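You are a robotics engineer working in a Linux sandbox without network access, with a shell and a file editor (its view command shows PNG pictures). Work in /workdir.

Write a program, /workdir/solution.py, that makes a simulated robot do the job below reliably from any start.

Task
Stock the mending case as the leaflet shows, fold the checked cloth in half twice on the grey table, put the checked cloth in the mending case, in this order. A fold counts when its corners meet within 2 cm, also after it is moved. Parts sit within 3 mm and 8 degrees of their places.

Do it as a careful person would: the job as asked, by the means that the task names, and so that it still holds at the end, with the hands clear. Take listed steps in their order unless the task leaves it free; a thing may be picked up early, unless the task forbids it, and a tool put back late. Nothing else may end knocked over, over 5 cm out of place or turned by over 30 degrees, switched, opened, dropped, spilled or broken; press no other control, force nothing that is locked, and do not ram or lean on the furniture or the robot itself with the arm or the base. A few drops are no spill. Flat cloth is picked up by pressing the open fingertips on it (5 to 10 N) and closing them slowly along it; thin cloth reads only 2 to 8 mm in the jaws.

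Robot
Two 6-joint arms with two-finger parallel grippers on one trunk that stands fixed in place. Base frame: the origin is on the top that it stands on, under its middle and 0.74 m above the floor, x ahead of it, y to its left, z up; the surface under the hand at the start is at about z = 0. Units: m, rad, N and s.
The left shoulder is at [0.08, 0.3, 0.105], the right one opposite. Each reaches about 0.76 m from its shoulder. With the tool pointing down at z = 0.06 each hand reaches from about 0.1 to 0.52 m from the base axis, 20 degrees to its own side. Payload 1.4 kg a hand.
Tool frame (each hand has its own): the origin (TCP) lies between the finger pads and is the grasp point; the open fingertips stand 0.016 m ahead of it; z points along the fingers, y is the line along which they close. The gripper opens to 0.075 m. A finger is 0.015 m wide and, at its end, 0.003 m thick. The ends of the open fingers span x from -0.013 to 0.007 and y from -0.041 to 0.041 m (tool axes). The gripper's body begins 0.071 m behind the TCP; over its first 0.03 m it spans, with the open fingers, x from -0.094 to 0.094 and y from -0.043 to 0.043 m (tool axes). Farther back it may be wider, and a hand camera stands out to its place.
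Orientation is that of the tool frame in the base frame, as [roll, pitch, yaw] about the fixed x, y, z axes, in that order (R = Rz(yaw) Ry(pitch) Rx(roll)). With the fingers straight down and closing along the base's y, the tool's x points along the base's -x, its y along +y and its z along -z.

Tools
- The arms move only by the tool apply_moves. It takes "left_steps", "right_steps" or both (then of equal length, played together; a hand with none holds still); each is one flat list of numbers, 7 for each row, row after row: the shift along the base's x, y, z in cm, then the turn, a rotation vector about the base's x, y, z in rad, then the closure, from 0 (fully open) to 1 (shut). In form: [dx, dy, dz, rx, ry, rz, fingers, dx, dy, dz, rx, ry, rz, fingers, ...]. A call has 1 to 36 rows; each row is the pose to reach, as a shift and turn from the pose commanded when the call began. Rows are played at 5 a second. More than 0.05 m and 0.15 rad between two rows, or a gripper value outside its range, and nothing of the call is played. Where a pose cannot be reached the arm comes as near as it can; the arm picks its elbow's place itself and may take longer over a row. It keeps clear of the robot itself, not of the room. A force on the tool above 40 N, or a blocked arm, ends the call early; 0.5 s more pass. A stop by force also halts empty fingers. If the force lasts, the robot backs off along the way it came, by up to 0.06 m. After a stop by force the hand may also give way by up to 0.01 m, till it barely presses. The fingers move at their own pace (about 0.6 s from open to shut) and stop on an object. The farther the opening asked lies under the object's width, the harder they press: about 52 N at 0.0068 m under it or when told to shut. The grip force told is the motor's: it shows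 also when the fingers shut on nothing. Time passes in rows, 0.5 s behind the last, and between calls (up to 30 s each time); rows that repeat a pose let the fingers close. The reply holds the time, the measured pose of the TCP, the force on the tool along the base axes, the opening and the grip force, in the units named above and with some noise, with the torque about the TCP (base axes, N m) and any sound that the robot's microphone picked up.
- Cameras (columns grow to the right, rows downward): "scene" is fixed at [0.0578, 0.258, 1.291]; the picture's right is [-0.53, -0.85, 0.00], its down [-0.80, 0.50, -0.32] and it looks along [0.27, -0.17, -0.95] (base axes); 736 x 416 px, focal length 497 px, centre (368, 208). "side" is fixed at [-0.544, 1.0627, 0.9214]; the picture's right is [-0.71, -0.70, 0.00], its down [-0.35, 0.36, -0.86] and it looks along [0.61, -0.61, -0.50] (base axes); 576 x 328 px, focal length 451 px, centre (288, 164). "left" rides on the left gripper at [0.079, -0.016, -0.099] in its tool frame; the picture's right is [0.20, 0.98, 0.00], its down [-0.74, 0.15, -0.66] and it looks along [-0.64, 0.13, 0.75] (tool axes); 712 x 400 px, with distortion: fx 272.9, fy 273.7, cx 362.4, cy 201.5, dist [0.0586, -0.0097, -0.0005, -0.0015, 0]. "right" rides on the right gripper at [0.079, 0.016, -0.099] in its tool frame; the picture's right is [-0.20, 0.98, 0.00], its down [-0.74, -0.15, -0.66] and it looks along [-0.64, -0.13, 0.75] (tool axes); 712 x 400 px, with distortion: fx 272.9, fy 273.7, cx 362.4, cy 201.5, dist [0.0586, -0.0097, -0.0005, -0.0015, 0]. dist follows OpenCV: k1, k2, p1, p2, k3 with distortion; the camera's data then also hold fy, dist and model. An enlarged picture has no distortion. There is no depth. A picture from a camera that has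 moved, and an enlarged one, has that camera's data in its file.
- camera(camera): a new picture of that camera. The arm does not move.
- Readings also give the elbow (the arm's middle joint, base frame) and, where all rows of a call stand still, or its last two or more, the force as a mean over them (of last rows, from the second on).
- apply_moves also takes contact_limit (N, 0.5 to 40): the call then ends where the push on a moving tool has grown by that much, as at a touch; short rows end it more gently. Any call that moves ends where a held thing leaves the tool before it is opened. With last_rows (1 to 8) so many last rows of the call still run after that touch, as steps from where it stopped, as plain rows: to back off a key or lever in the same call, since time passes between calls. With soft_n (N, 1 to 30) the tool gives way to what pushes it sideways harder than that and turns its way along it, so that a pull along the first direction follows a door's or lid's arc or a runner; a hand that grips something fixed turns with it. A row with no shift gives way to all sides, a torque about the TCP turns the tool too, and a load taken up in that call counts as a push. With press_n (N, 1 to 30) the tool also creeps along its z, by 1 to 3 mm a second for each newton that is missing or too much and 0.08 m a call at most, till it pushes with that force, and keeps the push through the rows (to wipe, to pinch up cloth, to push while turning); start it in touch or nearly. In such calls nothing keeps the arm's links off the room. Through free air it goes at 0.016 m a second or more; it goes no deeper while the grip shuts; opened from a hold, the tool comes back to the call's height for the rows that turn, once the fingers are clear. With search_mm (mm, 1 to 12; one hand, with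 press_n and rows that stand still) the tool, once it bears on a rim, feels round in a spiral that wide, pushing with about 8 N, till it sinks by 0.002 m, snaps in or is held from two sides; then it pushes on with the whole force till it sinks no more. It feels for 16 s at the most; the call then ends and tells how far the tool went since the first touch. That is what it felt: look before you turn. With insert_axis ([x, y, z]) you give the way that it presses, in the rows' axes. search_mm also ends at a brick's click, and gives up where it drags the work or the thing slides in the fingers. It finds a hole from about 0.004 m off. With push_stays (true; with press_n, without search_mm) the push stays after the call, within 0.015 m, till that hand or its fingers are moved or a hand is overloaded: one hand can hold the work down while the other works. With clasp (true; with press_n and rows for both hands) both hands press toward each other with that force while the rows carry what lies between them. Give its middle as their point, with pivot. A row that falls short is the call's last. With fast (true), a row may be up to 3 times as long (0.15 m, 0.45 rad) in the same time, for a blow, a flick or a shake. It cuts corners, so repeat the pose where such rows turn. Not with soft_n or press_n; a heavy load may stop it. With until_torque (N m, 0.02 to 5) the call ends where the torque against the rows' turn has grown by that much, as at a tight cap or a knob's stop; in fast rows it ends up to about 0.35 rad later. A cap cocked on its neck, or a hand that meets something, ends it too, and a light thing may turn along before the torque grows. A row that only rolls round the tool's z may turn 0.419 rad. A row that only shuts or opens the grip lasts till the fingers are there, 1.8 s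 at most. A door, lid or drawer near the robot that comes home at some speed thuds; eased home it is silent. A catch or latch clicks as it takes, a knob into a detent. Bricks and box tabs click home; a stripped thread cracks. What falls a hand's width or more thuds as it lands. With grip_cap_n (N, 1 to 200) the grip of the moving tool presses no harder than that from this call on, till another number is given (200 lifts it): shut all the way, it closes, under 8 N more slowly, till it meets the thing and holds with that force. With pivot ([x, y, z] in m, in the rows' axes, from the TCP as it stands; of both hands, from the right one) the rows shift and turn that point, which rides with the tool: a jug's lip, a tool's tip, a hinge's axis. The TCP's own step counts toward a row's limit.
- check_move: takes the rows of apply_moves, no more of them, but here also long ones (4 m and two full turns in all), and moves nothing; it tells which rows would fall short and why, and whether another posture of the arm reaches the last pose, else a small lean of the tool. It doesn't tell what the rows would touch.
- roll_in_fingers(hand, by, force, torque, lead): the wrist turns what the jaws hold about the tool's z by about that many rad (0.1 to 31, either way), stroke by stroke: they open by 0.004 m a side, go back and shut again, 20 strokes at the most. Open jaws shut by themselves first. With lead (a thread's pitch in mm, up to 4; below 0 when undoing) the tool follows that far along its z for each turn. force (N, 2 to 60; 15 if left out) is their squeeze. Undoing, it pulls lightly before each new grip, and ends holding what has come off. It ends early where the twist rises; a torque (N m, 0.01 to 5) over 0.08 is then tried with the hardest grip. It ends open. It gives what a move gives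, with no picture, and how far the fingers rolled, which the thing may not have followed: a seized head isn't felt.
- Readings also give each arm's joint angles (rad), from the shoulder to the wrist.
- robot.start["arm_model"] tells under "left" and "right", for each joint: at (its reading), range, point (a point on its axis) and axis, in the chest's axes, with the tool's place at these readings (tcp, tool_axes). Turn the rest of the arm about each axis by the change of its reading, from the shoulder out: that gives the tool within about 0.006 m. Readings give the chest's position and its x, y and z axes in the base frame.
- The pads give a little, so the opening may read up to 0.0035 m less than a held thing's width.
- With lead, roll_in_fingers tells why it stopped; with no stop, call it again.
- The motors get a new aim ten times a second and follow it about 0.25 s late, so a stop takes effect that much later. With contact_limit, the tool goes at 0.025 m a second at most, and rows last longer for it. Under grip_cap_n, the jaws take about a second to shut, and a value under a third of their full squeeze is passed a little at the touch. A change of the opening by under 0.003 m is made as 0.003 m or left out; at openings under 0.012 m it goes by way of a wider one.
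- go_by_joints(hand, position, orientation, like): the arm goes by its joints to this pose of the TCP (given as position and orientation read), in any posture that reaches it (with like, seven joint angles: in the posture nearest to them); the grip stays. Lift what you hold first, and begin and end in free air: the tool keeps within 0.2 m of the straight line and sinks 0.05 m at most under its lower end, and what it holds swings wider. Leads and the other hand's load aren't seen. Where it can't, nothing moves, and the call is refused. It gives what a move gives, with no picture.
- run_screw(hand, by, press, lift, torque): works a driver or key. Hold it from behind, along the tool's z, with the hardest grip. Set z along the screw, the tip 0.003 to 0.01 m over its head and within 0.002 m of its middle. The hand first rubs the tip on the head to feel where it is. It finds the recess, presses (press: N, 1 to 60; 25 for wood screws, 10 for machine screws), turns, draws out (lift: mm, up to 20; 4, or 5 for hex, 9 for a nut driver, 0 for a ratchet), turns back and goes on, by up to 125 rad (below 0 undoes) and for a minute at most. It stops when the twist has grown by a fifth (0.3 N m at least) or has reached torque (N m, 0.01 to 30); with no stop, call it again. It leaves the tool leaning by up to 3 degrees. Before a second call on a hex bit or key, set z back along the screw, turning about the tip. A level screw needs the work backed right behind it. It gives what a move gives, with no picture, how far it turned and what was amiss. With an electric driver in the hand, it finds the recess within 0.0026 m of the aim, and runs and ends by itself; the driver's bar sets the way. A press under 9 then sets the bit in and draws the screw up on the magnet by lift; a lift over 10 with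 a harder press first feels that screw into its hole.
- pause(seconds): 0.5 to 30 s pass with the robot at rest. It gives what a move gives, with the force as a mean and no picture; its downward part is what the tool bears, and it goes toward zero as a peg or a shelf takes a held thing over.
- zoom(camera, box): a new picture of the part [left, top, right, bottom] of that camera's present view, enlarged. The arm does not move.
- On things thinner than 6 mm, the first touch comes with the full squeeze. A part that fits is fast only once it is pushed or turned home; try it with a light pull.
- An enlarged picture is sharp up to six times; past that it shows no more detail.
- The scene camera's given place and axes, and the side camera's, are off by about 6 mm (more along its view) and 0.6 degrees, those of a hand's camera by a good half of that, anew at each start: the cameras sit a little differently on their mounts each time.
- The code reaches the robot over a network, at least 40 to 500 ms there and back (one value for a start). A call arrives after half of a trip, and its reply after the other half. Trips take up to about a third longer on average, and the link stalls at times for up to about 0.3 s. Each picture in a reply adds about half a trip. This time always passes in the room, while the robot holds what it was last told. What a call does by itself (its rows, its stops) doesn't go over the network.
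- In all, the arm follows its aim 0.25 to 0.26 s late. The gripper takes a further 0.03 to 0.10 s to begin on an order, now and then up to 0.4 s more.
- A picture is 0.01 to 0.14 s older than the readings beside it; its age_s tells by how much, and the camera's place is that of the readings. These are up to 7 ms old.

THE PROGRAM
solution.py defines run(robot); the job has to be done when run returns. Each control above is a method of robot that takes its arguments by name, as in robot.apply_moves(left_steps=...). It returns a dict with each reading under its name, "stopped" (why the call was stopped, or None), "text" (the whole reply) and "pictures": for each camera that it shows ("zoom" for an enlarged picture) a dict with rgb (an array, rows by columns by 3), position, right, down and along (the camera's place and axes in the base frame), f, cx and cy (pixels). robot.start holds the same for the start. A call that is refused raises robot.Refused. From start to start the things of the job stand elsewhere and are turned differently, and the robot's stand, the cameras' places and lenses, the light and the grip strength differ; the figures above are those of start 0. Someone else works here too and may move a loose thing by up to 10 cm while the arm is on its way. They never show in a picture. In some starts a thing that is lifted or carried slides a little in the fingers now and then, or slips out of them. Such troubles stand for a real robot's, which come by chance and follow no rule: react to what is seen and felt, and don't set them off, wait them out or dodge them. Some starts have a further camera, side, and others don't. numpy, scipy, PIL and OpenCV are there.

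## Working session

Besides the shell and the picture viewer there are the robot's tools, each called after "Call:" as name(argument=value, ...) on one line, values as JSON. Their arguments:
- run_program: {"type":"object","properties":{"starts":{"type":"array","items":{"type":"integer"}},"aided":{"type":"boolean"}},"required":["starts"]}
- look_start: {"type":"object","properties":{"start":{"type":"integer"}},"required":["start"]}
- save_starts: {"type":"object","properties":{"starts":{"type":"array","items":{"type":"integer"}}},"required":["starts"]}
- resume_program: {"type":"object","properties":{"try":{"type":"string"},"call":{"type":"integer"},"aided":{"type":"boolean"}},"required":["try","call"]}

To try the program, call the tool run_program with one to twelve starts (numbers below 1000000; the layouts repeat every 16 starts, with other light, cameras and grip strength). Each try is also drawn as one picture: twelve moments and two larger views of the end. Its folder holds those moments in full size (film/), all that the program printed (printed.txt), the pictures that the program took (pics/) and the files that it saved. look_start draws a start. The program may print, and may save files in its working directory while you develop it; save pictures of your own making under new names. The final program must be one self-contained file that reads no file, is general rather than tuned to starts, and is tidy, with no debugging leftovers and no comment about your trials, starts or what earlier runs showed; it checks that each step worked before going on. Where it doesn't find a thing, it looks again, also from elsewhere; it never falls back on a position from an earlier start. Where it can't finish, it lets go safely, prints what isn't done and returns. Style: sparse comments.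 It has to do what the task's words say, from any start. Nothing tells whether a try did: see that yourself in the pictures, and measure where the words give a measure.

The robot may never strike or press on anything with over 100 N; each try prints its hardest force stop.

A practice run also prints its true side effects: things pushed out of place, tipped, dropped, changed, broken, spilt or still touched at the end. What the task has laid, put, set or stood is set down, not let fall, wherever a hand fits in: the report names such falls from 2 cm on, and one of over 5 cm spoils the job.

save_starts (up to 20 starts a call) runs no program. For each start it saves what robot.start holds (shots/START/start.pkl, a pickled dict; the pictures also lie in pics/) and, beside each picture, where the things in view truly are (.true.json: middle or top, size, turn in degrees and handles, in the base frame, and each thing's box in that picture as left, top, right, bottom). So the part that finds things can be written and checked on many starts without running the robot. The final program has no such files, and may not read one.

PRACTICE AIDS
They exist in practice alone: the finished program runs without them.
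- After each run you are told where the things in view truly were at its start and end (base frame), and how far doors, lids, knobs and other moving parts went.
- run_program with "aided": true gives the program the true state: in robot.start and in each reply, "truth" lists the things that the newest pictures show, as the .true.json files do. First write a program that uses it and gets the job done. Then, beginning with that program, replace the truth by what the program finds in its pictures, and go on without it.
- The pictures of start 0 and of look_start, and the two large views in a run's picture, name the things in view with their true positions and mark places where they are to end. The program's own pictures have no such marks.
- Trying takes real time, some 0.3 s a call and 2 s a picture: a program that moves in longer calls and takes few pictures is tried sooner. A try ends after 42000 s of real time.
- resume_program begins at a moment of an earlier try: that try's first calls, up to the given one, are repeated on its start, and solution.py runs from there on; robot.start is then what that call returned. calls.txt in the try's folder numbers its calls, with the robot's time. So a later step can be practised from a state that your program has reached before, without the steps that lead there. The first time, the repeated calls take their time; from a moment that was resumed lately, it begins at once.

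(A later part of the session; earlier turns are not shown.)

```bash
cd /workdir && cat build.py src/dev_hooks.py x/stock.py ed.py lg sm.py sv.py tt.py devlib.py
```

```text
"""build.py final | build.py [main.py [state.pkl]]"""
import glob,sys,re,base64,zlib
src=''.join(open(f).read() for f in sorted(glob.glob('/workdir/src/[0-9]*.py')))
if sys.argv[1:]==['final']:
    src=''.join(l for l in src.splitlines(True) if not l.rstrip().endswith('#D'))
else:
    src+=open('/workdir/src/dev_hooks.py').read()
    for f in sys.argv[1:]:
        if f.endswith('.pkl'): src+=f"\nimport base64,zlib\nSTATE=zlib.decompress(base64.b64decode({base64.b64encode(zlib.compress(open(f,'rb').read()))!r}))\n"
        else: src+='\n'+open(f).read()
compile(src,'solution.py','exec')
open('/workdir/solution.py','w').write(src); print(src.count('\n'),'lines')


import pickle, time, sys, traceback
np.set_printoptions(precision=4, suppress=True, linewidth=250)
D = dict(n=0, clock=0, truth=[], log=None, views=None, nv=0, all={})
def dev(*a, level=1):
    if D['log'] is None: D['log'] = open('log.txt', 'w')
    def f(x):
        if isinstance(x, (np.ndarray, float, np.floating)): return np.round(np.asarray(x, float), 1 if np.nanmax(np.abs(x), initial=0) > 3.2 else 4)
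        return x
    if level <= 2: print(f"{D['n']} {D['clock']:.0f}s", ' ' * (level - 1) * 3, *map(f, a), file=D['log'], flush=True)
def keep(view, camera):
    if D['views'] is None: D['views'] = open('views.pkl', 'wb')
    rig = camera.rig; arm = getattr(rig, camera.name) if camera.name != 'scene' else None
    who = [f.name for f in traceback.extract_stack()[-7:-2] if f.name not in ('look', 'take')]
    view.number = D['nv']; D['nv'] += 1
    pickle.dump(dict(n=D['n'], camera=camera.name, focal=view.focal, centre=view.centre, frame=view.frame, cast=view.cast, screens=view.screens, truth=D['truth'], who=who,
                     case=rig.room.case, table=rig.room.table, leaflet=rig.room.leaflet, tool=arm and arm.tool, mount=arm and arm.mount, gap=arm and arm.gap, read=arm and arm.read_joints(),
                     held=arm and arm.held and (arm.held.name, arm.held.foot, arm.held.axis), parts=[(p.name, p.foot, p.axis, p.known) for p in rig.room.parts]), D['views']); D['views'].flush()
    dev('view', view.number, camera.name, who[-1], level=2)
def note_call(rig, control, arguments, reply):
    D['n'] += 1; D['clock'] = reply.get('clock', D['clock'])
    if control in ('zoom', 'camera'): D['truth'] = reply.get('truth', [])
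    if control == 'apply_moves':
        extra = [l for l in reply['text'].split('\n') if not l.startswith(('left_', 'right_', 'clock', 'chest', 'truth')) and 'joints allow' not in l]
        opts = {k: v for k, v in arguments.items() if 'steps' not in k}
        for h in ('left', 'right'):
            if h + '_steps' in arguments:
                dev('move', h[0], len(arguments[h + '_steps']) // 7, opts or '', place(getattr(rig, h).tool) * 1000, 'F', reply[h + '_contact_force'], 'gap', reply[h + '_finger_gap'], reply[h + '_finger_force'], *extra, level=1 if extra and not opts else 2)
def save_state(obj, rig, tag):
    robot, rig.robot = rig.robot, None
    def plain(o, memo={}):
        return o
    class P(pickle.Pickler):
        def persistent_id(self, o):
            return o.__name__ if isinstance(o, type) and globals().get(o.__name__) is o and o.__module__ == Rig.__module__ else None
    with open(f'state_{tag}.pkl', 'wb') as f: P(f).dump(obj)
    rig.robot = robot; dev('STATE', tag)
def load_state(data):
    import io
    class U(pickle.Unpickler):
        def persistent_load(self, name): return globals()[name]
    return U(io.BytesIO(data)).load()
def resume(robot):
    st = load_state(STATE); rig = getattr(st, 'rig', st); rig.robot = robot; rig.call('pause', seconds=.5)
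    for a in rig.arms:
        a.opening = a.gap if a.read('finger_force') < 3 else 0
        if norm(place(a.aim) - place(a.read_pose)) > .012: a.retake_aim()
    return st, rig
def run(robot):
    try:
        rig=Rig(robot); learn_room(rig); st=Stocker(rig)
        st.stock_all()
        rig.right.stand_aside(apply(rig.room.case,rectangle(-.02,.06,.1,0))); rig.look(apply(rig.room.case,rectangle(-.03,.08,.12,.02)))
        save_state(st,rig,'stocked')
    except Exception: dev('CRASH',traceback.format_exc()[-700:])
def sub(f,a,b,n=1):
    p='/workdir/src/'+f; s=open(p).read(); assert s.count(a)>=1,(f,a[:60]); assert n==0 or s.count(a)==n,(f,a[:60],s.count(a)); open(p,'w').write(s.replace(a,b))
def between(f,a,b,new):
    """replace from a up to (not including) b; b=None: to the end"""
    p='/workdir/src/'+f; s=open(p).read(); assert s.count(a)==1,(f,a,s.count(a)); i=s.index(a); j=len(s) if b is None else s.index(b,i+1); open(p,'w').write(s[:i]+new+s[j:])
#!/bin/bash
# lg RUN [pattern] : level-1 log lines
grep -v "^[0-9]* [0-9]*s     " /workdir/runs/$1/log.txt | tr -s ' ' | sed 's/\[ /[/g' | grep -E "${2:-.}" | cut -c1-${W:-200}
"""sm.py RUN : summary of each start's log"""
import glob,sys,re
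for d in sorted(glob.glob(f'/workdir/runs/{sys.argv[1]}_*'),key=lambda d:int(re.findall(r'\d+',d)[-1])):
    out=[]
    for l in open(d+'/log.txt'):
        w=l.split()
        if len(w)<3: continue
        if w[2]=='PECKS': out.append(f'{w[3][:4]}:{w[-1]}')
        elif w[2]=='SEATED': out.append('('+re.findall(r'\]([01]\.\d\d)',l)[0][1:]+')')
        elif w[2]=='TROUBLE': out.append(f'[{w[0]} '+' '.join(w[3:])[:60]+']')
        elif w[2] in('ASIDE','LOST','NO','REFUSED','CRASH'): out.append(f'<{w[0]} {w[2]}>')
        elif w[2].isupper() and w[2]!='STATE' and w[1].endswith('s') and w[0].isdigit(): out.append('{'+' '.join(w[:1]+w[2:]).replace('[ ','[')[:90]+'}')
        elif w[2]=='not': out.append('~')
    print(d.split('start')[-1]+':',' '.join(out))
"""sv.py RUN cols width callnumbers... : montage of views by call number"""
from devlib import *
V=runviews(sys.argv[1]); ims=[]
for a in sys.argv[4:]:
    lo,hi=(list(map(int,a.split('-')))*2)[:2]
    for m in V:
        if lo<=m['n']<=hi:
            im=cv2.imread(m['file']); cv2.putText(im,f"{m['n']} {m['who'][-1]}",(3,18),0,.6,(0,255,255),2); ims.append(im)
mont(ims,'v/a.png',int(sys.argv[2]),int(sys.argv[3]))
"""tt.py RUN name [lo hi]: truth timeline of a thing"""
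from devlib import *
last=None; lo,hi=map(int,(sys.argv[3:]+[0,9999])[:2])
for m in runviews(sys.argv[1]):
    if not lo<=m['n']<=hi: continue
    T=[t for t in m['truth'] if sys.argv[2] in t['name']]
    if len(T)>1 and m['tool'] is not None: T=[min(T,key=lambda t:norm(t['centre']-place(m['tool'])))]
    for t in T[:1]:
        s=(t['centre'],t.get('tilt'))
        if s!=last: print(m['n'],m['who'][-1],*s,end='; ')
        last=s
print()
import glob,pickle,json,sys,time
from mont import mont
def dev(*a,level=1,**k):
    if level<=VERB: print(*[np.round(x,4) if isinstance(x,(np.ndarray,float,np.floating)) else x for x in a])
VERB=1
for f in sorted(glob.glob('/workdir/src/[0-9]*.py')): exec(compile(open(f).read(),f,'exec'))
np.set_printoptions(precision=4,suppress=True,linewidth=200)
def picframe(p): return pose(p['position'],Rotation.from_matrix(np.array([p['right'],p['down'],p['along']]).T).as_matrix())
def shot(i,name='scene'):
    p=pickle.load(open(f'/workdir/shots/{i}/start.pkl','rb'))['pictures'][name]; rgb=p['rgb']
    if 'dist' in p:
        K=np.array([[p['f'],0,p['cx']-.5],[0,p['fy'],p['cy']-.5],[0,0,1]]); K2=K.copy(); K2[1,1]=p['f']; rgb=cv2.undistort(rgb,K,p['dist'],None,K2)
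    return View(rgb,p['f'],(p['cx'],p['cy']),picframe(p),tint(grey_of(rgb))-TABLE_TINT)
def truth(i):
    T={}
    for j in range(i%16,36,16):
      for f in glob.glob(f'/workdir/shots/{j}/pics/*.true.json'):
        for t in json.load(open(f))['things']: T[(t['name'],tuple(t.get('centre',t.get('top'))))]=t
    return list(T.values())
def bgr(v): return np.ascontiguousarray(v.rgb[...,::-1].astype(np.uint8))
def dots(im,uv,col=(0,255,0),r=0):
    for u,v in uv.reshape(-1,2):
        if 0<=u<im.shape[1]-1 and 0<=v<im.shape[0]-1: cv2.circle(im,(int(round(u)),int(round(v))),r,col,-1)
    return im
def truecase(i):
    tr=[t for t in truth(i) if t['name']=='mending case' and 'top' in t][0]['top']; return pose([tr[0]-.18,tr[1],0])
def trueparts(i):
    T=[t for t in json.load(open(f'/workdir/v/parts.json'))[str(i%16)].items()]
    return {k:np.array(v+[0.]) for k,v in T}
def fingers_in_camera(gap,mount=CAMERA):
    return [apply(inverse(mount),[[x,s*(gap/2+t),z] for x,z in FINGER for t in (0,finger_thickness(z))]) for s in (1,-1)]
def picview(f,cast=None,gap=.075):
    p=json.load(open(f[:-4]+'.json')); rgb=cv2.imread(f)[...,::-1]
    if 'dist' in p:
        K=np.array([[p['f'],0,p['cx']-.5],[0,p['fy'],p['cy']-.5],[0,0,1]]); K2=K.copy(); K2[1,1]=p['f']; rgb=cv2.undistort(rgb,K,np.array(p['dist']),None,K2)
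    return View(rgb,p['f'],(p['cx'],p['cy']),picframe(p),tint(grey_of(rgb))-TABLE_TINT if cast is None else cast,fingers_in_camera(gap) if gap is not None else ())

def runviews(run):
    """views of a run: list of dicts with .view loaded lazily"""
    d=glob.glob(f'/workdir/runs/{run}')[0]; out=[]
    with open(d+'/views.pkl','rb') as f:
        while True:
            try: out.append(pickle.load(f))
            except EOFError: break
    fs=sorted(glob.glob(d+'/pics/*_zoom.png'),key=lambda f:int(f.split('/')[-1].split('_')[0]))
    if len(fs)!=len(out): print('pictures',len(fs),'views',len(out))
    for m,f in zip(out[::-1],fs[::-1]): m['file']=f
    return out
def load(m): return View(cv2.imread(m['file'])[...,::-1],m['focal'],m['centre'],m['frame'],m['cast'],m['screens'])
def state(f):
    import io
    class U(pickle.Unpickler):
        def persistent_load(self, name): return globals()[name]
    return U(open('/workdir/runs/'+f,'rb')).load()
```

```bash
cd /workdir; cat old/e2.py | head -80; ls runs | tail -30
```

```text
def main(d):
    def cloth(r):
        t=[t for t in r['truth'] if t['name']=='checked cloth']
        d.say({k:v for k,v in t[0].items() if k not in('name','box')} if t else None); return t[0] if t else None
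    c=cloth(d.robot.start); C=np.array(c['corners']); mid=C.mean(0)
    def look():
        cloth(d.zoom('scene',mid,.5)); d.zoom('side',mid+[0,0,.05],.35)
    fl,nl,nr,fr=C
    u=(fl+fr-nl-nr); u/=np.linalg.norm(u); v=np.array([-u[1],u[0],0]); yaw=np.arctan2(u[1],u[0])
    Z=np.array([0,0,1.])
    A={'left':fl-u*.03-v*.03,'right':fr-u*.03+v*.03}; B={'left':nl+u*.03-v*.03,'right':nr+u*.03+v*.03}
    R={'left':tool(yaw-PI/2),'right':tool(yaw+PI/2)}
    for h in BASE: d.go(h,A[h]+Z*.1,R[h])
    d.move({h:(A[h]+Z*.04,None,.3) for h in BASE})
    look()
    for h in BASE:
        d.move({h:(A[h]-Z*.005,None,None)},step=.005,contact_limit=6)
        d.say(d.r['text'][:300])
        d.move({h:(None,None,None)},n=6,press_n=7)
        d.call('camera',camera=h)
        d.move({h:(None,None,1)},n=12,press_n=7)
        d.say(d.r['text'][:200],d.r['text'][-400:])
        d.call('camera',camera=h); d.zoom('side',A[h],.15)
    d.move({h:(d.cmd[h][0]+Z*.05-u*.02,None,None) for h in BASE},step=.015)
    look()
    for h in BASE: d.call('camera',camera=h)
    d.move({h:((A[h]+B[h])/2+Z*.12,None,None) for h in BASE},step=.015)
    look()
    d.move({h:(B[h]+Z*.035,None,None) for h in BASE},step=.015)
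    look()
    for h in BASE: d.call('camera',camera=h)
    d.move({h:(None,None,.6) for h in BASE},n=5)
    d.move({h:(B[h]+Z*.12,None,None) for h in BASE},step=.015)
    d.move({h:(BASE[h]+[.3,0,.015],tool(0),None) for h in BASE})
    look()
    h='right'
    for ax in np.eye(3):
        for s in [1]*8+[-1]*10: d.move({h:(d.cmd[h][0]+ax*s*.001,None,None)})
    d.call('pause',seconds=2); d.show([h])
008_start4
009_start0
010_start1
010_start12
010_start14
010_start2
010_start5
010_start6
010_start9
011_start0
012_start1
012_start9
013_start0
013_start1
013_start10
013_start5
014_start0
014_start1
014_start12
014_start13
014_start14
014_start2
014_start3
014_start5
014_start6
014_start9
015_start3
016_start3
017_start3
018_start3
```

View /workdir/start0/pics/000_scene.png

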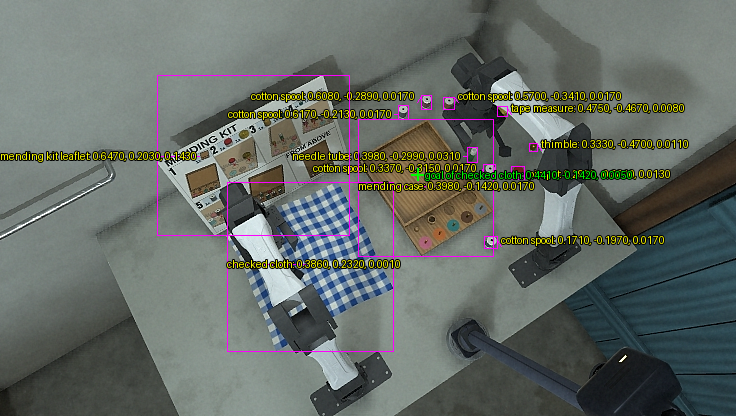

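View /workdir/start0/pics/000_side.png

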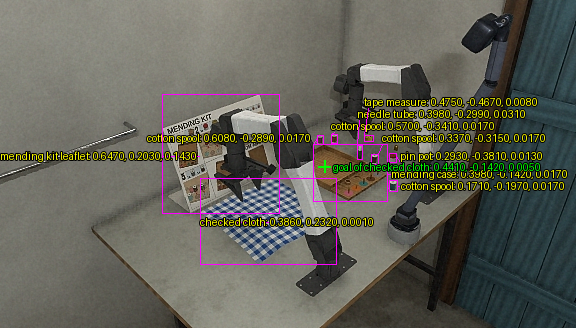

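```bash
cd /workdir && ls runs | head -12; ls runs/002_start0/pics | grep png | head -40; head -c 2500 runs/002_start0/printed.txt; ls runs/002_start0
```

```text
002_start1
004_start1
005_start4
006_start2
006_start8
006_start9
007_start4
008_start4
009_start0
010_start1
010_start12
010_start14ls: cannot access 'runs/002_start0/pics': No such file or directory
head: cannot open 'runs/002_start0/printed.txt' for reading: No such file or directory
ls: cannot access 'runs/002_start0': No such file or directory
```

```bash
cd /workdir && python3 - <<'E'
from ed import *
sub('3_room.py',"TABLE_HALF = np.array([.39, .595, 0])","TABLE_HALF = np.array([.4, .6, 0])")
sub('1_geometry.py',"np.array([[.045, 0, -.074, .042], [.035, 0, -.03, .035]]))","np.array([[.045, 0, -.074, .042], [.07, 0, -.074, .032], [.035, 0, -.03, .035]]))")
E
cat > t27.py <<'E'
from devlib import *
st=state('014_start0/state_stocked.pkl'); rig=st.rig; room=rig.room; room.parts=[]; room.case=None; room.leaflet=None
room.table=pose([.5,0,0])
arm=rig.left
xs=np.arange(.08,.6,.04); ys=np.arange(.44,-.22,-.04)
out=[]
for name,cl in (('close x',0),('close y',PI/2),('diag+',PI/4),('diag-',-PI/4)):
    rows=[name.ljust(4+3*len(ys))]
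    for x in xs[::-1]:
        r=f'{x:.2f}'
        for y in ys:
            yaw,lean=grid([cl+PI/2,cl-PI/2],span(.8,.1)).T
            M=hand_down(yaw,lean); T=pose(np.array([x,y,0.002])-M@(TIP*Z),M)
            ok=(arm.clearance(T,.04,alone=True)>.0)&(arm.clearance(backed(T,.04),.04,alone=True)>.005)
            r+=f'{int(round(10*abs(lean[ok]).min())):3d}' if ok.any() else '  .'
        rows.append(r)
    rows.append('    '+''.join(f'{int(round(y*100)):3d}' for y in ys)); out.append(rows)
for a,b in ((0,1),(2,3)):
    for r,s in zip(out[a],out[b]): print(r,' |',s)
for i in range(16):
    c=[t for t in truth(i) if t['name']=='checked cloth'][0]
    print(i,np.round(np.array(c['corners'])[:,:2],2).tolist())
print(c)
E
python3 t27.py
```

```text
close x                                                  | close y                                                
0.56  3  3  .  .  .  .  3  3  3  4  5  5  6  .  .  .  .  | 0.56  3  2  2  2  2  2  2  3  3  4  5  6  7  8  .  .  .
0.52  0  0  0  0  0  0  0  0  0  1  2  3  4  8  .  .  .  | 0.52  1  1  1  1  1  1  1  2  2  3  3  4  5  7  8  .  .
0.48  0  0  0  0  0  0  0  0  0  0  0  2  5  6  7  8  .  | 0.48  0  0  0  0  0  0  0  0  1  1  2  3  4  5  7  .  .
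0.44  0  0  0  0  0  0  0  0  0  0  1  2  3  4  5  7  8  | 0.44  0  0  0  0  0  0  0  0  0  0  1  2  3  4  6  8  .
0.40  0  0  0  0  0  0  0  0  0  0  0  1  2  3  4  5  7  | 0.40  0  0  0  0  0  0  0  0  0  0  0  1  2  3  5  7  .
0.36  0  0  0  0  0  0  0  0  0  0  0  0  1  2  3  4  6  | 0.36  0  0  0  0  0  0  0  0  0  0  0  0  1  2  4  4  6
0.32  0  0  0  0  0  0  0  0  0  0  0  0  0  1  2  4  5  | 0.32  0  0  0  0  0  0  0  0  0  0  0  0  0  1  2  2  6
0.28  0  0  0  0  0  0  0  0  0  0  0  0  0  0  2  3  4  | 0.28  0  0  0  0  0  0  0  0  0  0  0  0  0  0  0  1  5
0.24  0  0  0  0  0  0  0  0  0  0  0  0  0  0  1  2  4  | 0.24  0  0  0  0  0  0  0  0  0  0  0  0  0  0  0  1  .
0.20  0  0  0  0  0  0  0  0  0  0  0  0  0  0  1  2  3  | 0.20  0  1  3  4  2  0  0  0  0  0  0  0  0  0  0  0  .
0.16  0  0  2  6  3  0  0  0  0  0  0  0  0  0  0  2  3  | 0.16  0  0  .  .  6  0  0  0  0  0  0  0  0  0  0  1  .
0.12  0  .  .  .  .  .  5  2  0  0  0  0  0  0  2  5  .  | 0.12  0  1  .  .  .  3  0  0  0  0  1  0  0  0  0  0  .
0.08  .  .  .  .  .  .  .  .  .  .  4  3  0  0  2  5  .  | 0.08  .  .  .  .  .  .  .  0  0  2  4  3  0  0  0  .  .
     44 40 36 32 28 24 20 16 12  8  4  0 -4 -8-12-16-20  |      44 40 36 32 28 24 20 16 12  8  4  0 -4 -8-12-16-20
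diag+                                                    | diag-                                                  
0.56  1  1  2  2  2  2  3  3  3  4  4  5  6  7  8  .  .  | 0.56  3  2  2  2  2  2  3  1  2  6  .  .  .  .  .  .  .
0.52  0  0  1  1  1  1  1  2  2  3  3  4  5  6  7  8  .  | 0.52  1  1  1  1  1  1  1  0  0  2  .  .  .  .  .  .  .
0.48  0  0  0  0  0  0  0  0  1  1  2  3  4  5  6  7  8  | 0.48  0  0  0  0  0  0  0  0  0  0  1  .  .  .  .  .  .
0.44  0  0  0  0  0  0  0  0  0  0  1  2  3  4  5  6  7  | 0.44  0  0  0  0  0  0  0  0  0  0  0  0  .  .  .  .  .
0.40  0  0  0  0  0  0  0  0  0  0  0  1  2  3  4  5  6  | 0.40  0  0  0  0  0  0  0  0  0  0  0  0  .  .  .  .  .
0.36  0  0  0  0  0  0  0  0  0  0  0  0  1  2  3  4  5  | 0.36  0  0  0  0  0  0  0  0  0  0  0  0  0  1  .  .  .
0.32  0  0  0  0  0  0  0  0  0  0  0  0  0  1  2  3  5  | 0.32  0  0  0  0  0  0  0  0  0  0  0  0  0  0  1  6  .
0.28  0  0  0  0  0  0  0  0  0  0  0  0  0  1  2  3  4  | 0.28  0  0  0  0  0  0  0  0  0  0  0  0  0  0  0  2  6
0.24  0  0  0  0  0  0  0  0  0  0  0  0  0  0  1  2  4  | 0.24  0  0  0  0  0  0  0  0  0  0  0  0  0  0  0  0  3
0.20  0  0  0  0  4  2  0  0  0  0  0  0  0  0  1  2  3  | 0.20  0  0  0  0  0  0  0  0  0  0  0  0  0  0  0  0  2
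0.16  0  0  2  .  .  5  2  0  0  0  0  0  0  0  0  2  3  | 0.16  1  4  5  1  2  2  0  0  0  0  0  0  0  0  0  0  1
0.12  1  .  .  .  .  .  2  0  0  0  0  0  0  0  0  1  .  | 0.12  3  .  .  .  .  .  .  0  0  0  0  0  0  0  2  2  5
0.08  2  .  .  .  .  .  .  0  0  0  0  3  3  1  .  8  .  | 0.08  5  .  .  .  .  .  .  0  0  1  1  2  2  0  3  8  .
     44 40 36 32 28 24 20 16 12  8  4  0 -4 -8-12-16-20  |      44 40 36 32 28 24 20 16 12  8  4  0 -4 -8-12-16-20
0 [[0.23, 0.42], [0.2, 0.08], [0.54, 0.06], [0.56, 0.39]]
1 [[0.45, 0.28], [0.12, 0.2], [0.21, -0.12], [0.53, -0.04]]
2 [[0.38, 0.17], [0.06, 0.07], [0.17, -0.25], [0.48, -0.15]]
3 [[0.42, 0.19], [0.1, 0.09], [0.21, -0.22], [0.53, -0.12]]
4 [[0.42, 0.1], [0.09, 0.07], [0.14, -0.26], [0.47, -0.23]]
5 [[0.46, 0.42], [0.15, 0.32], [0.26, 0.0], [0.57, 0.11]]
6 [[0.55, 0.41], [0.22, 0.4], [0.24, 0.07], [0.57, 0.08]]
7 [[0.46, 0.1], [0.13, 0.09], [0.14, -0.24], [0.48, -0.23]]
8 [[0.48, 0.32], [0.14, 0.28], [0.19, -0.05], [0.52, -0.02]]
9 [[0.4, 0.26], [0.1, 0.12], [0.26, -0.18], [0.56, -0.03]]
10 [[0.5, 0.26], [0.16, 0.28], [0.16, -0.06], [0.49, -0.07]]
11 [[0.48, 0.1], [0.15, 0.1], [0.16, -0.24], [0.49, -0.24]]
12 [[0.49, 0.37], [0.16, 0.32], [0.21, -0.0], [0.54, 0.04]]
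13 [[0.17, 0.24], [0.16, -0.09], [0.49, -0.1], [0.5, 0.23]]
14 [[0.53, 0.38], [0.19, 0.38], [0.2, 0.05], [0.54, 0.05]]
15 [[0.46, 0.39], [0.14, 0.34], [0.2, 0.01], [0.52, 0.06]]
{'name': 'checked cloth', 'centre': [0.335, 0.195, 0.001], 'corners': [[0.464, 0.389, 0.001], [0.136, 0.335, 0.002], [0.197, 0.007, 0.001], [0.525, 0.061, 0.001]], 'top_z': 0.002, 'own_corners': [[0.136, 0.335, 0.002], [0.197, 0.007, 0.001], [0.525, 0.061, 0.001], [0.464, 0.389, 0.001]], 'lies_open': 1.0, 'box': [-18, -11, 486, 193]}
```

Call:
save_starts(starts=[45,61,77,93,109,125,141,157,173,189,205,221,237,253])

```text
shots/45: start.pkl, pics/000_scene.true.json, pics/000_right.true.json, pics/000_left.true.json, pics/000_side.true.json
shots/61: start.pkl, pics/000_scene.true.json, pics/000_right.true.json, pics/000_left.true.json, pics/000_side.true.json
shots/77: start.pkl, pics/000_scene.true.json, pics/000_right.true.json, pics/000_left.true.json, pics/000_side.true.json
shots/93: start.pkl, pics/000_scene.true.json, pics/000_right.true.json, pics/000_left.true.json, pics/000_side.true.json
shots/109: start.pkl, pics/000_scene.true.json, pics/000_right.true.json, pics/000_left.true.json, pics/000_side.true.json
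shots/125: start.pkl, pics/000_scene.true.json, pics/000_right.true.json, pics/000_left.true.json, pics/000_side.true.json
shots/141: start.pkl, pics/000_scene.true.json, pics/000_right.true.json, pics/000_left.true.json, pics/000_side.true.json
shots/157: start.pkl, pics/000_scene.true.json, pics/000_right.true.json, pics/000_left.true.json, pics/000_side.true.json
shots/173: start.pkl, pics/000_scene.true.json, pics/000_right.true.json, pics/000_left.true.json, pics/000_side.true.json
shots/189: start.pkl, pics/000_scene.true.json, pics/000_right.true.json, pics/000_left.true.json, pics/000_side.true.json
shots/205: start.pkl, pics/000_scene.true.json, pics/000_right.true.json, pics/000_left.true.json, pics/000_side.true.json
shots/221: start.pkl, pics/000_scene.true.json, pics/000_right.true.json, pics/000_left.true.json, pics/000_side.true.json
shots/237: start.pkl, pics/000_scene.true.json, pics/000_right.true.json, pics/000_left.true.json, pics/000_side.true.json
shots/253: start.pkl, pics/000_scene.true.json, pics/000_right.true.json, pics/000_left.true.json, pics/000_side.true.json
```

```bash
cd /workdir && mkdir -p rigs && cat > bx.py <<'E'
"""bx.py main.py... : build with start ids and saved calibrations"""
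import sys,glob,pickle,subprocess,base64,zlib
ids={}
for f in glob.glob('shots/*/start.pkl'):
    p=pickle.load(open(f,'rb'))['pictures']['scene']; ids[round(p['f']+1000*p['position'][0]+777*p['position'][2],2)]=int(f.split('/')[1])
rigs={int(f.split('/')[1][:-4]):base64.b64encode(zlib.compress(open(f,'rb').read())) for f in glob.glob('rigs/*.pkl')}
open('x/_ids.py','w').write(f'''import base64,zlib
IDS={ids!r}
RIGS={rigs!r}
def start_id(robot):
    p=robot.start['pictures']['scene']; return IDS.get(round(p['f']+1000*p['position'][0]+777*p['position'][2],2))
def ready(robot):
    n=start_id(robot)
    if n in RIGS:
        rig=load_state(zlib.decompress(base64.b64decode(RIGS[n]))); rig.robot=robot; rig.reading=robot.start
        for a in rig.arms: a.take_reading(); a.aim=a.read_pose; a.opening=OPEN; a.retake_aim()
    else:
        rig=Rig(robot); learn_room(rig); save_state(rig,rig,'rig')
    return n,rig
''')
subprocess.run(['python3','build.py','x/_ids.py']+sys.argv[1:])
E
cat > x/clib.py <<'E'
K=np.array([80,80,80,10,10,10.])
def tr(rig,tag,side=True):
    c=D.get('cloth')
    pts=None if c is None else np.array(c['centre'])+grid([-.2,.2],[-.2,.2],[0])
    rig.look(pts)
    t=[t for t in D['truth'] if t['name']=='checked cloth']
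    if t:
        c=D['cloth']=t[0]; dev('CLOTH',tag,np.round(np.array(c['own_corners'])*1000).astype(int).tolist(),'box',np.round(np.array(c['corners'])[:,:2]*1000).astype(int).tolist(),c['top_z'],c['lies_open'])
    return c
def sidepic(rig,p,r):
    s=rig.robot.start['pictures'].get('side')
    if s:
        F=picture_frame(s); l=apply(inverse(F),p); u=np.array([s['cx'],s['cy']])+s['f']*l[:2]/l[2]; h=s['f']*r/l[2]*np.array([1.75,1])
        sz=np.array(s['rgb'].shape[1::-1]); u=np.clip(u,h,sz-h)
        rig.call('zoom',camera='side',box=np.r_[u-h,u+h].round().astype(int).tolist())
def tip(tool): return apply(tool,[TIP*Z])[...,0,:]
def at_tip(p,M): return pose(p-M[...,:3,:3]@(TIP*Z),M)
def pressing(arm,tool,force):
    j=backward(arm.root,tool); lever=(tip(forward(arm.root,j+1e-4*np.eye(6)))[:,2]-tip(tool)[2])/1e-4
    return forward(arm.root,j-force*lever/K)
def options(arm,p,yaw,want=0.):
    leans=span(.8,.05); T=at_tip(p,hand_down(np.full(len(leans),yaw),leans))
    room=np.minimum(arm.clearance(shifted(T,.004*Z),.04,alone=True),arm.clearance(backed(T,.04),.04,alone=True))
    cost=abs(leans-want)+100*(room<.002)+10*np.maximum(-.62-np.nan_to_num(backward(arm.root,T)[:,2],nan=-2),0)+100*~arm.reaches(T,.06)
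    return T[cost.argmin()],cost.min()
def pair(arm,a,b,closing,wa=None,wb=None):
    best=[]
    for yaw in (closing+PI/2,closing-PI/2):
        d=rot(yaw*Z)@X
        (A,ca),(B,cb)=options(arm,a,yaw,0 if wa is None else wa@d),options(arm,b,yaw,0 if wb is None else wb@d)
        best.append((ca+cb,A,B))
    c,A,B=min(best,key=lambda o:o[0]); dev('pair',arm.side,c,backward(arm.root,A),backward(arm.root,B)); return A,B
def feasible(arm,tools):
    leans=np.arange(0,1.2,.03); need=[]
    def leaned(t,l): return at_tip(tip(t),rot(np.multiply.outer(l,np.cross(arm.outward(place(t)),Z)))@t[:3,:3])
    for t in tools: need.append(leans[arm.reaches(leaned(t,leans),.04).argmax()])
    need=np.array(need); i=np.arange(len(need)); need=(need[None]-.05*abs(i[:,None]-i)).max(1)
    return [leaned(t,l) for t,l in zip(tools,need)]
def regress(arm):
    j=arm.read_joints(); T=forward(ROOTS[arm.side],j+1e-4*np.eye(6)); J=np.c_[place(T)-place(arm.read_pose),rotvec(T@inverse(arm.read_pose))]/1e-4
    dev('K',arm.side,J@np.r_[arm.read('contact_force'),arm.read('torque')],backward(ROOTS[arm.side],arm.aim)-j,'tip',tip(arm.tool)*1000)
def pinch(rig,G,opening,force=8,rows=12,pics=True):
    for a,t in G.items(): a.set_opening(opening); a.travel(backed(t,.04))
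    rig.play({a:(line(a.goal,t,rows=5)[:5]+[t],None) for a,t in G.items()})
    P={a:pressing(a,t,force) for a,t in G.items()}
    sh=np.outer(np.r_[np.linspace(1.5,.5,6),0,0]*(-1)**np.arange(8),QUIVER)
    rig.play({a:(forward(a.root,backward(a.root,t)+sh),None) for a,t in P.items()})
    for a in G: regress(a)
    if pics:
        for a in G: a.look()
    rig.play({a:([t]*(rows+2),np.r_[np.linspace(opening,0,rows+1)[1:],0,0]) for a,t in P.items()},grip_cap_n=200)
    dev('GAP',*[a.gap*1000 for a in G])
    rig.play({a:([t,shifted(t,.006*Z),shifted(t,.012*Z)],None) for a,t in G.items()})
def carry(rig,W,step=.012):
    """W: arm -> list of tool poses (same count)"""
    rows={a:[] for a in W}; last={a:a.goal for a in W}
    for k in range(len(next(iter(W.values())))):
        n=max(len(line(last[a],W[a][k],step,.07)) for a in W)
        for a in W: rows[a]+=line(last[a],W[a][k],1,9,n); last[a]=W[a][k]
    rig.play({a:(feasible(a,r+r[-1:]),None) for a,r in rows.items()})
def between(A,B,s,h):
    M=rot(s*rotvec(B@inverse(A)))@A[:3,:3]; return at_tip(flat(tip(A)+s*(tip(B)-tip(A)))+h*Z,M)
def let_go(rig,arms,opening=.03,away=0*X):
    rig.play({a:([a.goal]*7,np.r_[np.linspace(0,opening,6)[1:],opening,opening]) for a in arms})
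    carry(rig,{a:[shifted(a.goal,.06*Z+away)] for a in arms})
def aside(rig):
    for a in rig.arms: a.stand_aside(np.array(D['cloth']['centre'])+grid(span(.18,.03),span(.18,.03),[0]))
E
cat > x/c1.py <<'E'
# closing (0 across the edge, 1 along it, 2 diagonal), opening, inset across, inset along
V={13:(0,.05,.02,.02),29:(0,.04,.008,.02),45:(0,.03,.025,.025),61:(1,.04,.012,.028),77:(2,.045,.016,.016),93:(0,.06,.005,.02)}
def run(robot):
  try:
    n,rig=ready(robot); L,R=rig.arms; kind,op,ia,ib=V[n]
    tr(rig,'start'); aside(rig); c=tr(rig,'flat'); C=flat(np.array(c['own_corners'])); m=C.mean(0)
    nl,nr,fl,fr=[C[((C-m)@d).argmax()] for d in (Y-X,-Y-X,X+Y,X-Y)]
    u=unit(fl+fr-nl-nr); v=np.cross(Z,u); G={};B={}
    for a,p,q,s in ((L,nl,fl,-1),(R,nr,fr,1)):
        G[a],B[a]=pair(a,p+u*ia+s*v*ib,q-u*ia+s*v*ib,heading([u,v,u+s*v][kind]))
    pinch(rig,G,op)
    carry(rig,{a:[between(G[a],B[a],.12,.05)] for a in G}); tr(rig,'lifted'); sidepic(rig,tip(L.tool),.09); L.look(); R.look()
    carry(rig,{a:[between(G[a],B[a],.5,.135)] for a in G}); tr(rig,'top'); sidepic(rig,m+.05*Z,.2)
    carry(rig,{a:[between(G[a],B[a],.95,.035),between(G[a],B[a],1,.012)] for a in G}); tr(rig,'down'); sidepic(rig,tip(L.tool),.09); L.look(); R.look()
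    let_go(rig,G); L.look(); R.look(); aside(rig); c=tr(rig,'fold1'); sidepic(rig,np.array(c['centre']),.15)
    C=flat(np.array(c['corners'])); m=C.mean(0); nl,nr,fl,fr=[C[((C-m)@d).argmax()] for d in (Y-2*X,-Y-2*X,2*X+Y,2*X-Y)]
    p,q=(nl+fl)/2,(nr+fr)/2; u=unit(q-p); v=np.cross(Z,u)
    g,b=pair(L,p+u*ia,q-u*ia,heading([u,v,u][kind]))
    R.stand_aside(grid(np.linspace(.1,.55,8), np.linspace(-.3,.35,12), [0]))
    pinch(rig,{L:g},op)
    carry(rig,{L:[between(g,b,.12,.05)]}); tr(rig,'lifted'); sidepic(rig,tip(L.tool),.12); L.look()
    carry(rig,{L:[between(g,b,.5,.125)]}); tr(rig,'top'); sidepic(rig,m+.05*Z,.15)
    carry(rig,{L:[between(g,b,.95,.035),between(g,b,1,.014)]}); tr(rig,'down'); sidepic(rig,tip(L.tool),.12); L.look()
    let_go(rig,[L]); aside(rig); c=tr(rig,'fold2'); sidepic(rig,np.array(c['centre']),.12)
  except Exception: dev('CRASH',traceback.format_exc()[-700:])
E
python3 bx.py x/clib.py x/c1.py
```

```text
1698 lines
```

Call:
run_program(starts=[13,29,45,61,77,93], aided=true)

```text
start 13: the program ran to its end; ended at 4 s after 6 calls; force stops 0; side effects: none; picture: runs/020_start13/film.png
truly, at the start (base frame, m): cotton spool middle [0.056, -0.473, 0.017], turned -27.0 degrees; cotton spool middle [0.288, -0.62, 0.017], turned 107.0 degrees; cotton spool middle [0.468, -0.498, 0.017], turned 150.0 degrees; cotton spool middle [0.14, -0.47, 0.017], turned 128.0 degrees; cotton spool middle [0.198, -0.545, 0.017], turned -156.0 degrees; pin pot middle [0.396, -0.567, 0.013], turned 113.0 degrees; thimble middle [0.585, -0.343, 0.011], turned 150.0 degrees; needle tube middle [0.487, -0.581, 0.031], turned -117.0 degrees; tape measure middle [0.256, -0.475, 0.008], turned 70.0 degrees; checked cloth middle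 [0.334, 0.066, 0.001], its own corners [[0.168, 0.244, 0.002], [0.159, -0.089, 0.001], [0.491, -0.105, 0.001], [0.5, 0.229, 0.001]], 100% lying open; grey table top [0.298, -0.07, 0.0], turned -90.0 degrees; mending case top [0.391, -0.292, 0.005], turned -90.0 degrees; mending kit leaflet middle [0.613, 0.055, 0.143], turned -87.0 degrees
truly, at the end (base frame, m): cotton spool middle [0.056, -0.473, 0.017], turned -27.0 degrees; cotton spool middle [0.288, -0.62, 0.017], turned 107.0 degrees; cotton spool middle [0.468, -0.498, 0.017], turned 150.0 degrees; cotton spool middle [0.14, -0.47, 0.017], turned 128.0 degrees; cotton spool middle [0.198, -0.545, 0.017], turned -156.0 degrees; pin pot middle [0.396, -0.567, 0.013], turned 113.0 degrees; thimble middle [0.585, -0.343, 0.011], turned 150.0 degrees; needle tube middle [0.487, -0.581, 0.031], turned -117.0 degrees; tape measure middle [0.256, -0.475, 0.008], turned 70.0 degrees; checked cloth middle [0.334, 0.066, 0.001], its own corners [[0.168, 0.244, 0.002], [0.159, -0.089, 0.001], [0.491, -0.105, 0.001], [0.5, 0.229, 0.001]], 100% lying open; grey table top [0.298, -0.07, 0.0], turned -90.0 degrees; mending case top [0.391, -0.292, 0.005], turned -90.0 degrees; mending kit leaflet middle [0.613, 0.055, 0.143], turned -87.0 degrees

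start 29: the program ran to its end; ended at 4 s after 6 calls; force stops 0; side effects: none; picture: runs/020_start29/film.png
truly, at the start (base frame, m): cotton spool middle [0.056, -0.473, 0.017], turned -27.0 degrees; cotton spool middle [0.288, -0.62, 0.017], turned 107.0 degrees; cotton spool middle [0.468, -0.498, 0.017], turned 150.0 degrees; cotton spool middle [0.14, -0.47, 0.017], turned 128.0 degrees; cotton spool middle [0.198, -0.545, 0.017], turned -156.0 degrees; pin pot middle [0.396, -0.567, 0.013], turned 113.0 degrees; thimble middle [0.585, -0.343, 0.011], turned 150.0 degrees; needle tube middle [0.487, -0.581, 0.031], turned -117.0 degrees; tape measure middle [0.256, -0.475, 0.008], turned 70.0 degrees; checked cloth middle [0.334, 0.066, 0.001], its own corners [[0.168, 0.244, 0.002], [0.159, -0.089, 0.001], [0.491, -0.105, 0.001], [0.5, 0.229, 0.001]], 100% lying open; grey table top [0.298, -0.07, 0.0], turned -90.0 degrees; mending case top [0.391, -0.292, 0.005], turned -90.0 degrees; mending kit leaflet middle [0.613, 0.055, 0.143], turned -87.0 degrees
truly, at the end (base frame, m): cotton spool middle [0.056, -0.473, 0.017], turned -27.0 degrees; cotton spool middle [0.288, -0.62, 0.017], turned 107.0 degrees; cotton spool middle [0.468, -0.498, 0.017], turned 150.0 degrees; cotton spool middle [0.14, -0.47, 0.017], turned 128.0 degrees; cotton spool middle [0.198, -0.545, 0.017], turned -156.0 degrees; pin pot middle [0.396, -0.567, 0.013], turned 113.0 degrees; thimble middle [0.585, -0.343, 0.011], turned 150.0 degrees; needle tube middle [0.487, -0.581, 0.031], turned -117.0 degrees; tape measure middle [0.256, -0.475, 0.008], turned 70.0 degrees; checked cloth middle [0.334, 0.066, 0.001], its own corners [[0.168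, 0.244, 0.002], [0.159, -0.089, 0.001], [0.491, -0.105, 0.001], [0.5, 0.229, 0.001]], 100% lying open; grey table top [0.298, -0.07, 0.0], turned -90.0 degrees; mending case top [0.391, -0.292, 0.005], turned -90.0 degrees; mending kit leaflet middle [0.613, 0.055, 0.143], turned -87.0 degrees

start 45: the program ran to its end; ended at 4 s after 6 calls; force stops 0; side effects: none; picture: runs/020_start45/film.png
truly, at the start (base frame, m): cotton spool middle [0.056, -0.473, 0.017], turned -27.0 degrees; cotton spool middle [0.288, -0.62, 0.017], turned 107.0 degrees; cotton spool middle [0.468, -0.498, 0.017], turned 150.0 degrees; cotton spool middle [0.14, -0.47, 0.017], turned 128.0 degrees; cotton spool middle [0.198, -0.545, 0.017], turned -156.0 degrees; pin pot middle [0.396, -0.567, 0.013], turned 113.0 degrees; thimble middle [0.585, -0.343, 0.011], turned 150.0 degrees; needle tube middle [0.487, -0.581, 0.031], turned -117.0 degrees; tape measure middle [0.256, -0.475, 0.008], turned 70.0 degrees; checked cloth middle [0.334, 0.066, 0.001], its own corners [[0.168, 0.244, 0.002], [0.159, -0.089, 0.001], [0.491, -0.105, 0.001], [0.5, 0.229, 0.001]], 100% lying open; grey table top [0.298, -0.07, 0.0], turned -90.0 degrees; mending case top [0.391, -0.292, 0.005], turned -90.0 degrees; mending kit leaflet middle [0.613, 0.055, 0.143], turned -87.0 degrees
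truly, at the end (base frame, m): cotton spool middle [0.056, -0.473, 0.017], turned -27.0 degrees; cotton spool middle [0.288, -0.62, 0.017], turned 107.0 degrees; cotton spool middle [0.468, -0.498, 0.017], turned 150.0 degrees; cotton spool middle [0.14, -0.47, 0.017], turned 128.0 degrees; cotton spool middle [0.198, -0.545, 0.017], turned -156.0 degrees; pin pot middle [0.396, -0.567, 0.013], turned 113.0 degrees; thimble middle [0.585, -0.343, 0.011], turned 150.0 degrees; needle tube middle [0.487, -0.581, 0.031], turned -117.0 degrees; tape measure middle [0.256, -0.475, 0.008], turned 70.0 degrees; checked cloth middle [0.334, 0.066, 0.001], its own corners [[0.168, 0.244, 0.002], [0.159, -0.089, 0.001], [0.491, -0.105, 0.001], [0.5, 0.229, 0.001]], 100% lying open; grey table top [0.298, -0.07, 0.0], turned -90.0 degrees; mending case top [0.391, -0.292, 0.005], turned -90.0 degrees; mending kit leaflet middle [0.613, 0.055, 0.143], turned -87.0 degrees

start 61: the program ran to its end; ended at 4 s after 6 calls; force stops 0; side effects: none; picture: runs/020_start61/film.png
truly, at the start (base frame, m): cotton spool middle [0.056, -0.473, 0.017], turned -27.0 degrees; cotton spool middle [0.288, -0.62, 0.017], turned 107.0 degrees; cotton spool middle [0.468, -0.498, 0.017], turned 150.0 degrees; cotton spool middle [0.14, -0.47, 0.017], turned 128.0 degrees; cotton spool middle [0.198, -0.545, 0.017], turned -156.0 degrees; pin pot middle [0.396, -0.567, 0.013], turned 113.0 degrees; thimble middle [0.585, -0.343, 0.011], turned 150.0 degrees; needle tube middle [0.487, -0.581, 0.031], turned -117.0 degrees; tape measure middle [0.256, -0.475, 0.008], turned 70.0 degrees; checked cloth middle [0.334, 0.066, 0.001], its own corners [[0.168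, 0.244, 0.002], [0.159, -0.089, 0.001], [0.491, -0.105, 0.001], [0.5, 0.229, 0.001]], 100% lying open; grey table top [0.298, -0.07, 0.0], turned -90.0 degrees; mending case top [0.391, -0.292, 0.005], turned -90.0 degrees; mending kit leaflet middle [0.613, 0.055, 0.143], turned -87.0 degrees
truly, at the end (base frame, m): cotton spool middle [0.056, -0.473, 0.017], turned -27.0 degrees; cotton spool middle [0.288, -0.62, 0.017], turned 107.0 degrees; cotton spool middle [0.468, -0.498, 0.017], turned 150.0 degrees; cotton spool middle [0.14, -0.47, 0.017], turned 128.0 degrees; cotton spool middle [0.198, -0.545, 0.017], turned -156.0 degrees; pin pot middle [0.396, -0.567, 0.013], turned 113.0 degrees; thimble middle [0.585, -0.343, 0.011], turned 150.0 degrees; needle tube middle [0.487, -0.581, 0.031], turned -117.0 degrees; tape measure middle [0.256, -0.475, 0.008], turned 70.0 degrees; checked cloth middle [0.334, 0.066, 0.001], its own corners [[0.168, 0.244, 0.002], [0.159, -0.089, 0.001], [0.491, -0.105, 0.001], [0.5, 0.229, 0.001]], 100% lying open; grey table top [0.298, -0.07, 0.0], turned -90.0 degrees; mending case top [0.391, -0.292, 0.005], turned -90.0 degrees; mending kit leaflet middle [0.613, 0.055, 0.143], turned -87.0 degrees

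start 77: the program ran to its end; ended at 3 s after 6 calls; force stops 0; side effects: none; picture: runs/020_start77/film.png
truly, at the start (base frame, m): cotton spool middle [0.056, -0.473, 0.017], turned -27.0 degrees; cotton spool middle [0.288, -0.62, 0.017], turned 107.0 degrees; cotton spool middle [0.468, -0.498, 0.017], turned 150.0 degrees; cotton spool middle [0.14, -0.47, 0.017], turned 128.0 degrees; cotton spool middle [0.198, -0.545, 0.017], turned -156.0 degrees; pin pot middle [0.396, -0.567, 0.013], turned 113.0 degrees; thimble middle [0.585, -0.343, 0.011], turned 150.0 degrees; needle tube middle [0.487, -0.581, 0.031], turned -117.0 degrees; tape measure middle [0.256, -0.475, 0.008], turned 70.0 degrees; checked cloth middle [0.334, 0.066, 0.001], its own corners [[0.168, 0.244, 0.002], [0.159, -0.089, 0.001], [0.491, -0.105, 0.001], [0.5, 0.229, 0.001]], 100% lying open; grey table top [0.298, -0.07, 0.0], turned -90.0 degrees; mending case top [0.391, -0.292, 0.005], turned -90.0 degrees; mending kit leaflet middle [0.613, 0.055, 0.143], turned -87.0 degrees
truly, at the end (base frame, m): cotton spool middle [0.056, -0.473, 0.017], turned -27.0 degrees; cotton spool middle [0.288, -0.62, 0.017], turned 107.0 degrees; cotton spool middle [0.468, -0.498, 0.017], turned 150.0 degrees; cotton spool middle [0.14, -0.47, 0.017], turned 128.0 degrees; cotton spool middle [0.198, -0.545, 0.017], turned -156.0 degrees; pin pot middle [0.396, -0.567, 0.013], turned 113.0 degrees; thimble middle [0.585, -0.343, 0.011], turned 150.0 degrees; needle tube middle [0.487, -0.581, 0.031], turned -117.0 degrees; tape measure middle [0.256, -0.475, 0.008], turned 70.0 degrees; checked cloth middle [0.334, 0.066, 0.001], its own corners [[0.168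, 0.244, 0.002], [0.159, -0.089, 0.001], [0.491, -0.105, 0.001], [0.5, 0.229, 0.001]], 100% lying open; grey table top [0.298, -0.07, 0.0], turned -90.0 degrees; mending case top [0.391, -0.292, 0.005], turned -90.0 degrees; mending kit leaflet middle [0.613, 0.055, 0.143], turned -87.0 degrees

start 93: the program ran to its end; ended at 3 s after 6 calls; force stops 0; side effects: none; picture: runs/020_start93/film.png
truly, at the start (base frame, m): cotton spool middle [0.056, -0.473, 0.017], turned -27.0 degrees; cotton spool middle [0.288, -0.62, 0.017], turned 107.0 degrees; cotton spool middle [0.468, -0.498, 0.017], turned 150.0 degrees; cotton spool middle [0.14, -0.47, 0.017], turned 128.0 degrees; cotton spool middle [0.198, -0.545, 0.017], turned -156.0 degrees; pin pot middle [0.396, -0.567, 0.013], turned 113.0 degrees; thimble middle [0.585, -0.343, 0.011], turned 150.0 degrees; needle tube middle [0.487, -0.581, 0.031], turned -117.0 degrees; tape measure middle [0.256, -0.475, 0.008], turned 70.0 degrees; checked cloth middle [0.334, 0.066, 0.001], its own corners [[0.168, 0.244, 0.002], [0.159, -0.089, 0.001], [0.491, -0.105, 0.001], [0.5, 0.229, 0.001]], 100% lying open; grey table top [0.298, -0.07, 0.0], turned -90.0 degrees; mending case top [0.391, -0.292, 0.005], turned -90.0 degrees; mending kit leaflet middle [0.613, 0.055, 0.143], turned -87.0 degrees
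truly, at the end (base frame, m): cotton spool middle [0.056, -0.473, 0.017], turned -27.0 degrees; cotton spool middle [0.288, -0.62, 0.017], turned 107.0 degrees; cotton spool middle [0.468, -0.498, 0.017], turned 150.0 degrees; cotton spool middle [0.14, -0.47, 0.017], turned 128.0 degrees; cotton spool middle [0.198, -0.545, 0.017], turned -156.0 degrees; pin pot middle [0.396, -0.567, 0.013], turned 113.0 degrees; thimble middle [0.585, -0.343, 0.011], turned 150.0 degrees; needle tube middle [0.487, -0.581, 0.031], turned -117.0 degrees; tape measure middle [0.256, -0.475, 0.008], turned 70.0 degrees; checked cloth middle [0.334, 0.066, 0.001], its own corners [[0.168, 0.244, 0.002], [0.159, -0.089, 0.001], [0.491, -0.105, 0.001], [0.5, 0.229, 0.001]], 100% lying open; grey table top [0.298, -0.07, 0.0], turned -90.0 degrees; mending case top [0.391, -0.292, 0.005], turned -90.0 degrees; mending kit leaflet middle [0.613, 0.055, 0.143], turned -87.0 degrees
```

```bash
cd /workdir && tail -20 runs/020_start13/log.txt; ls runs | tail -8
```

```text
4 0s     view 0 scene learn_room
4 0s  table [ 0.303 -0.082  0.   ] leaflet [0.547 0.036 0.   ] 1.1212
6 4s     move l 5  [395.1 295.1 112.5] F [-0.4, -0.3, -0.2] gap 0.075 0.2
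6 4s  CRASH  in run
    n,rig=ready(robot); L,R=rig.arms; kind,op,ia,ib=V[n]
          ~~~~~^^^^^^^
  File "solution.py", line 1603, in ready
    rig=Rig(robot); learn_room(rig); save_state(rig,rig,'rig')
                    ~~~~~~~~~~^^^^^
  File "solution.py", line 1199, in learn_room
    arm.stand_aside(area)
    ~~~~~~~~~~~~~~~^^^^^^
  File "solution.py", line 1067, in stand_aside
    self.go_to_any(tools[np.argsort(np.array(hidden) + .002 * self.effort(tools))])
    ~~~~~~~~~~~~~~^^^^^^^^^^^^^^^^^^^^^^^^^^^^^^^^^^^^^^^^^^^^^^^^^^^^^^^^^^^^^^^^^
  File "solution.py", line 1057, in go_to_any
    raise Trouble(f'the {self.side} arm cannot get there')
<run_path>.Trouble: the right arm cannot get there

017_start3
018_start3
020_start13
020_start29
020_start45
020_start61
020_start77
020_start93
```

```bash
cd /workdir && cat runs/020_start13/calls.txt | cut -c1-200; cat runs/020_start13/printed.txt | head; grep -n "def stand_aside" -B3 -A12 solution.py | head -40; wc -l solution.py; grep -c "" src/5_robot.py; grep -n "^class Arm" solution.py
```

```text
1 0.1 s camera
2 0.4 s camera
3 0.7 s camera
4 1.0 s zoom
5 2.2 s check_move
6 3.9 s apply_moves
1056-                return self.travel(tool)
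1057-        raise Trouble(f'the {self.side} arm cannot get there')
1058-
1059:    def stand_aside(self, points):
1060-        """Leave the scene camera's sight of the points."""
1061-        joints = np.array([[swing, *posture, 0, 0] for swing in span(1.8, .15) for posture in
1062-                           ((-.5, .15, -.6), (-.9, .35, -.45), (-.3, -.3, -.7), (-.5, -.7, -.9), (.1, .1, -.9))])
1063-        tools = np.concatenate([[self.tool], forward(self.root, joints)])
1064-        tools = tools[self.clearance(tools, held=self.held) > .03]
1065-        hidden = [screened(points, place(self.rig.scene.frame), centres, radii + .015).mean()
1066-                  for centres, radii in map(self.bulk, backward(self.root, tools))]
1067-        self.go_to_any(tools[np.argsort(np.array(hidden) + .002 * self.effort(tools))])
1068-
1069-    def calibrate(self, sightings):
1070-        """Fit joint offsets, camera mount and root to pairs of joint readings and camera frames."""
1071-        readings, cameras = map(np.array, zip(*sightings))
1698 solution.py
412
849:class Arm:
```

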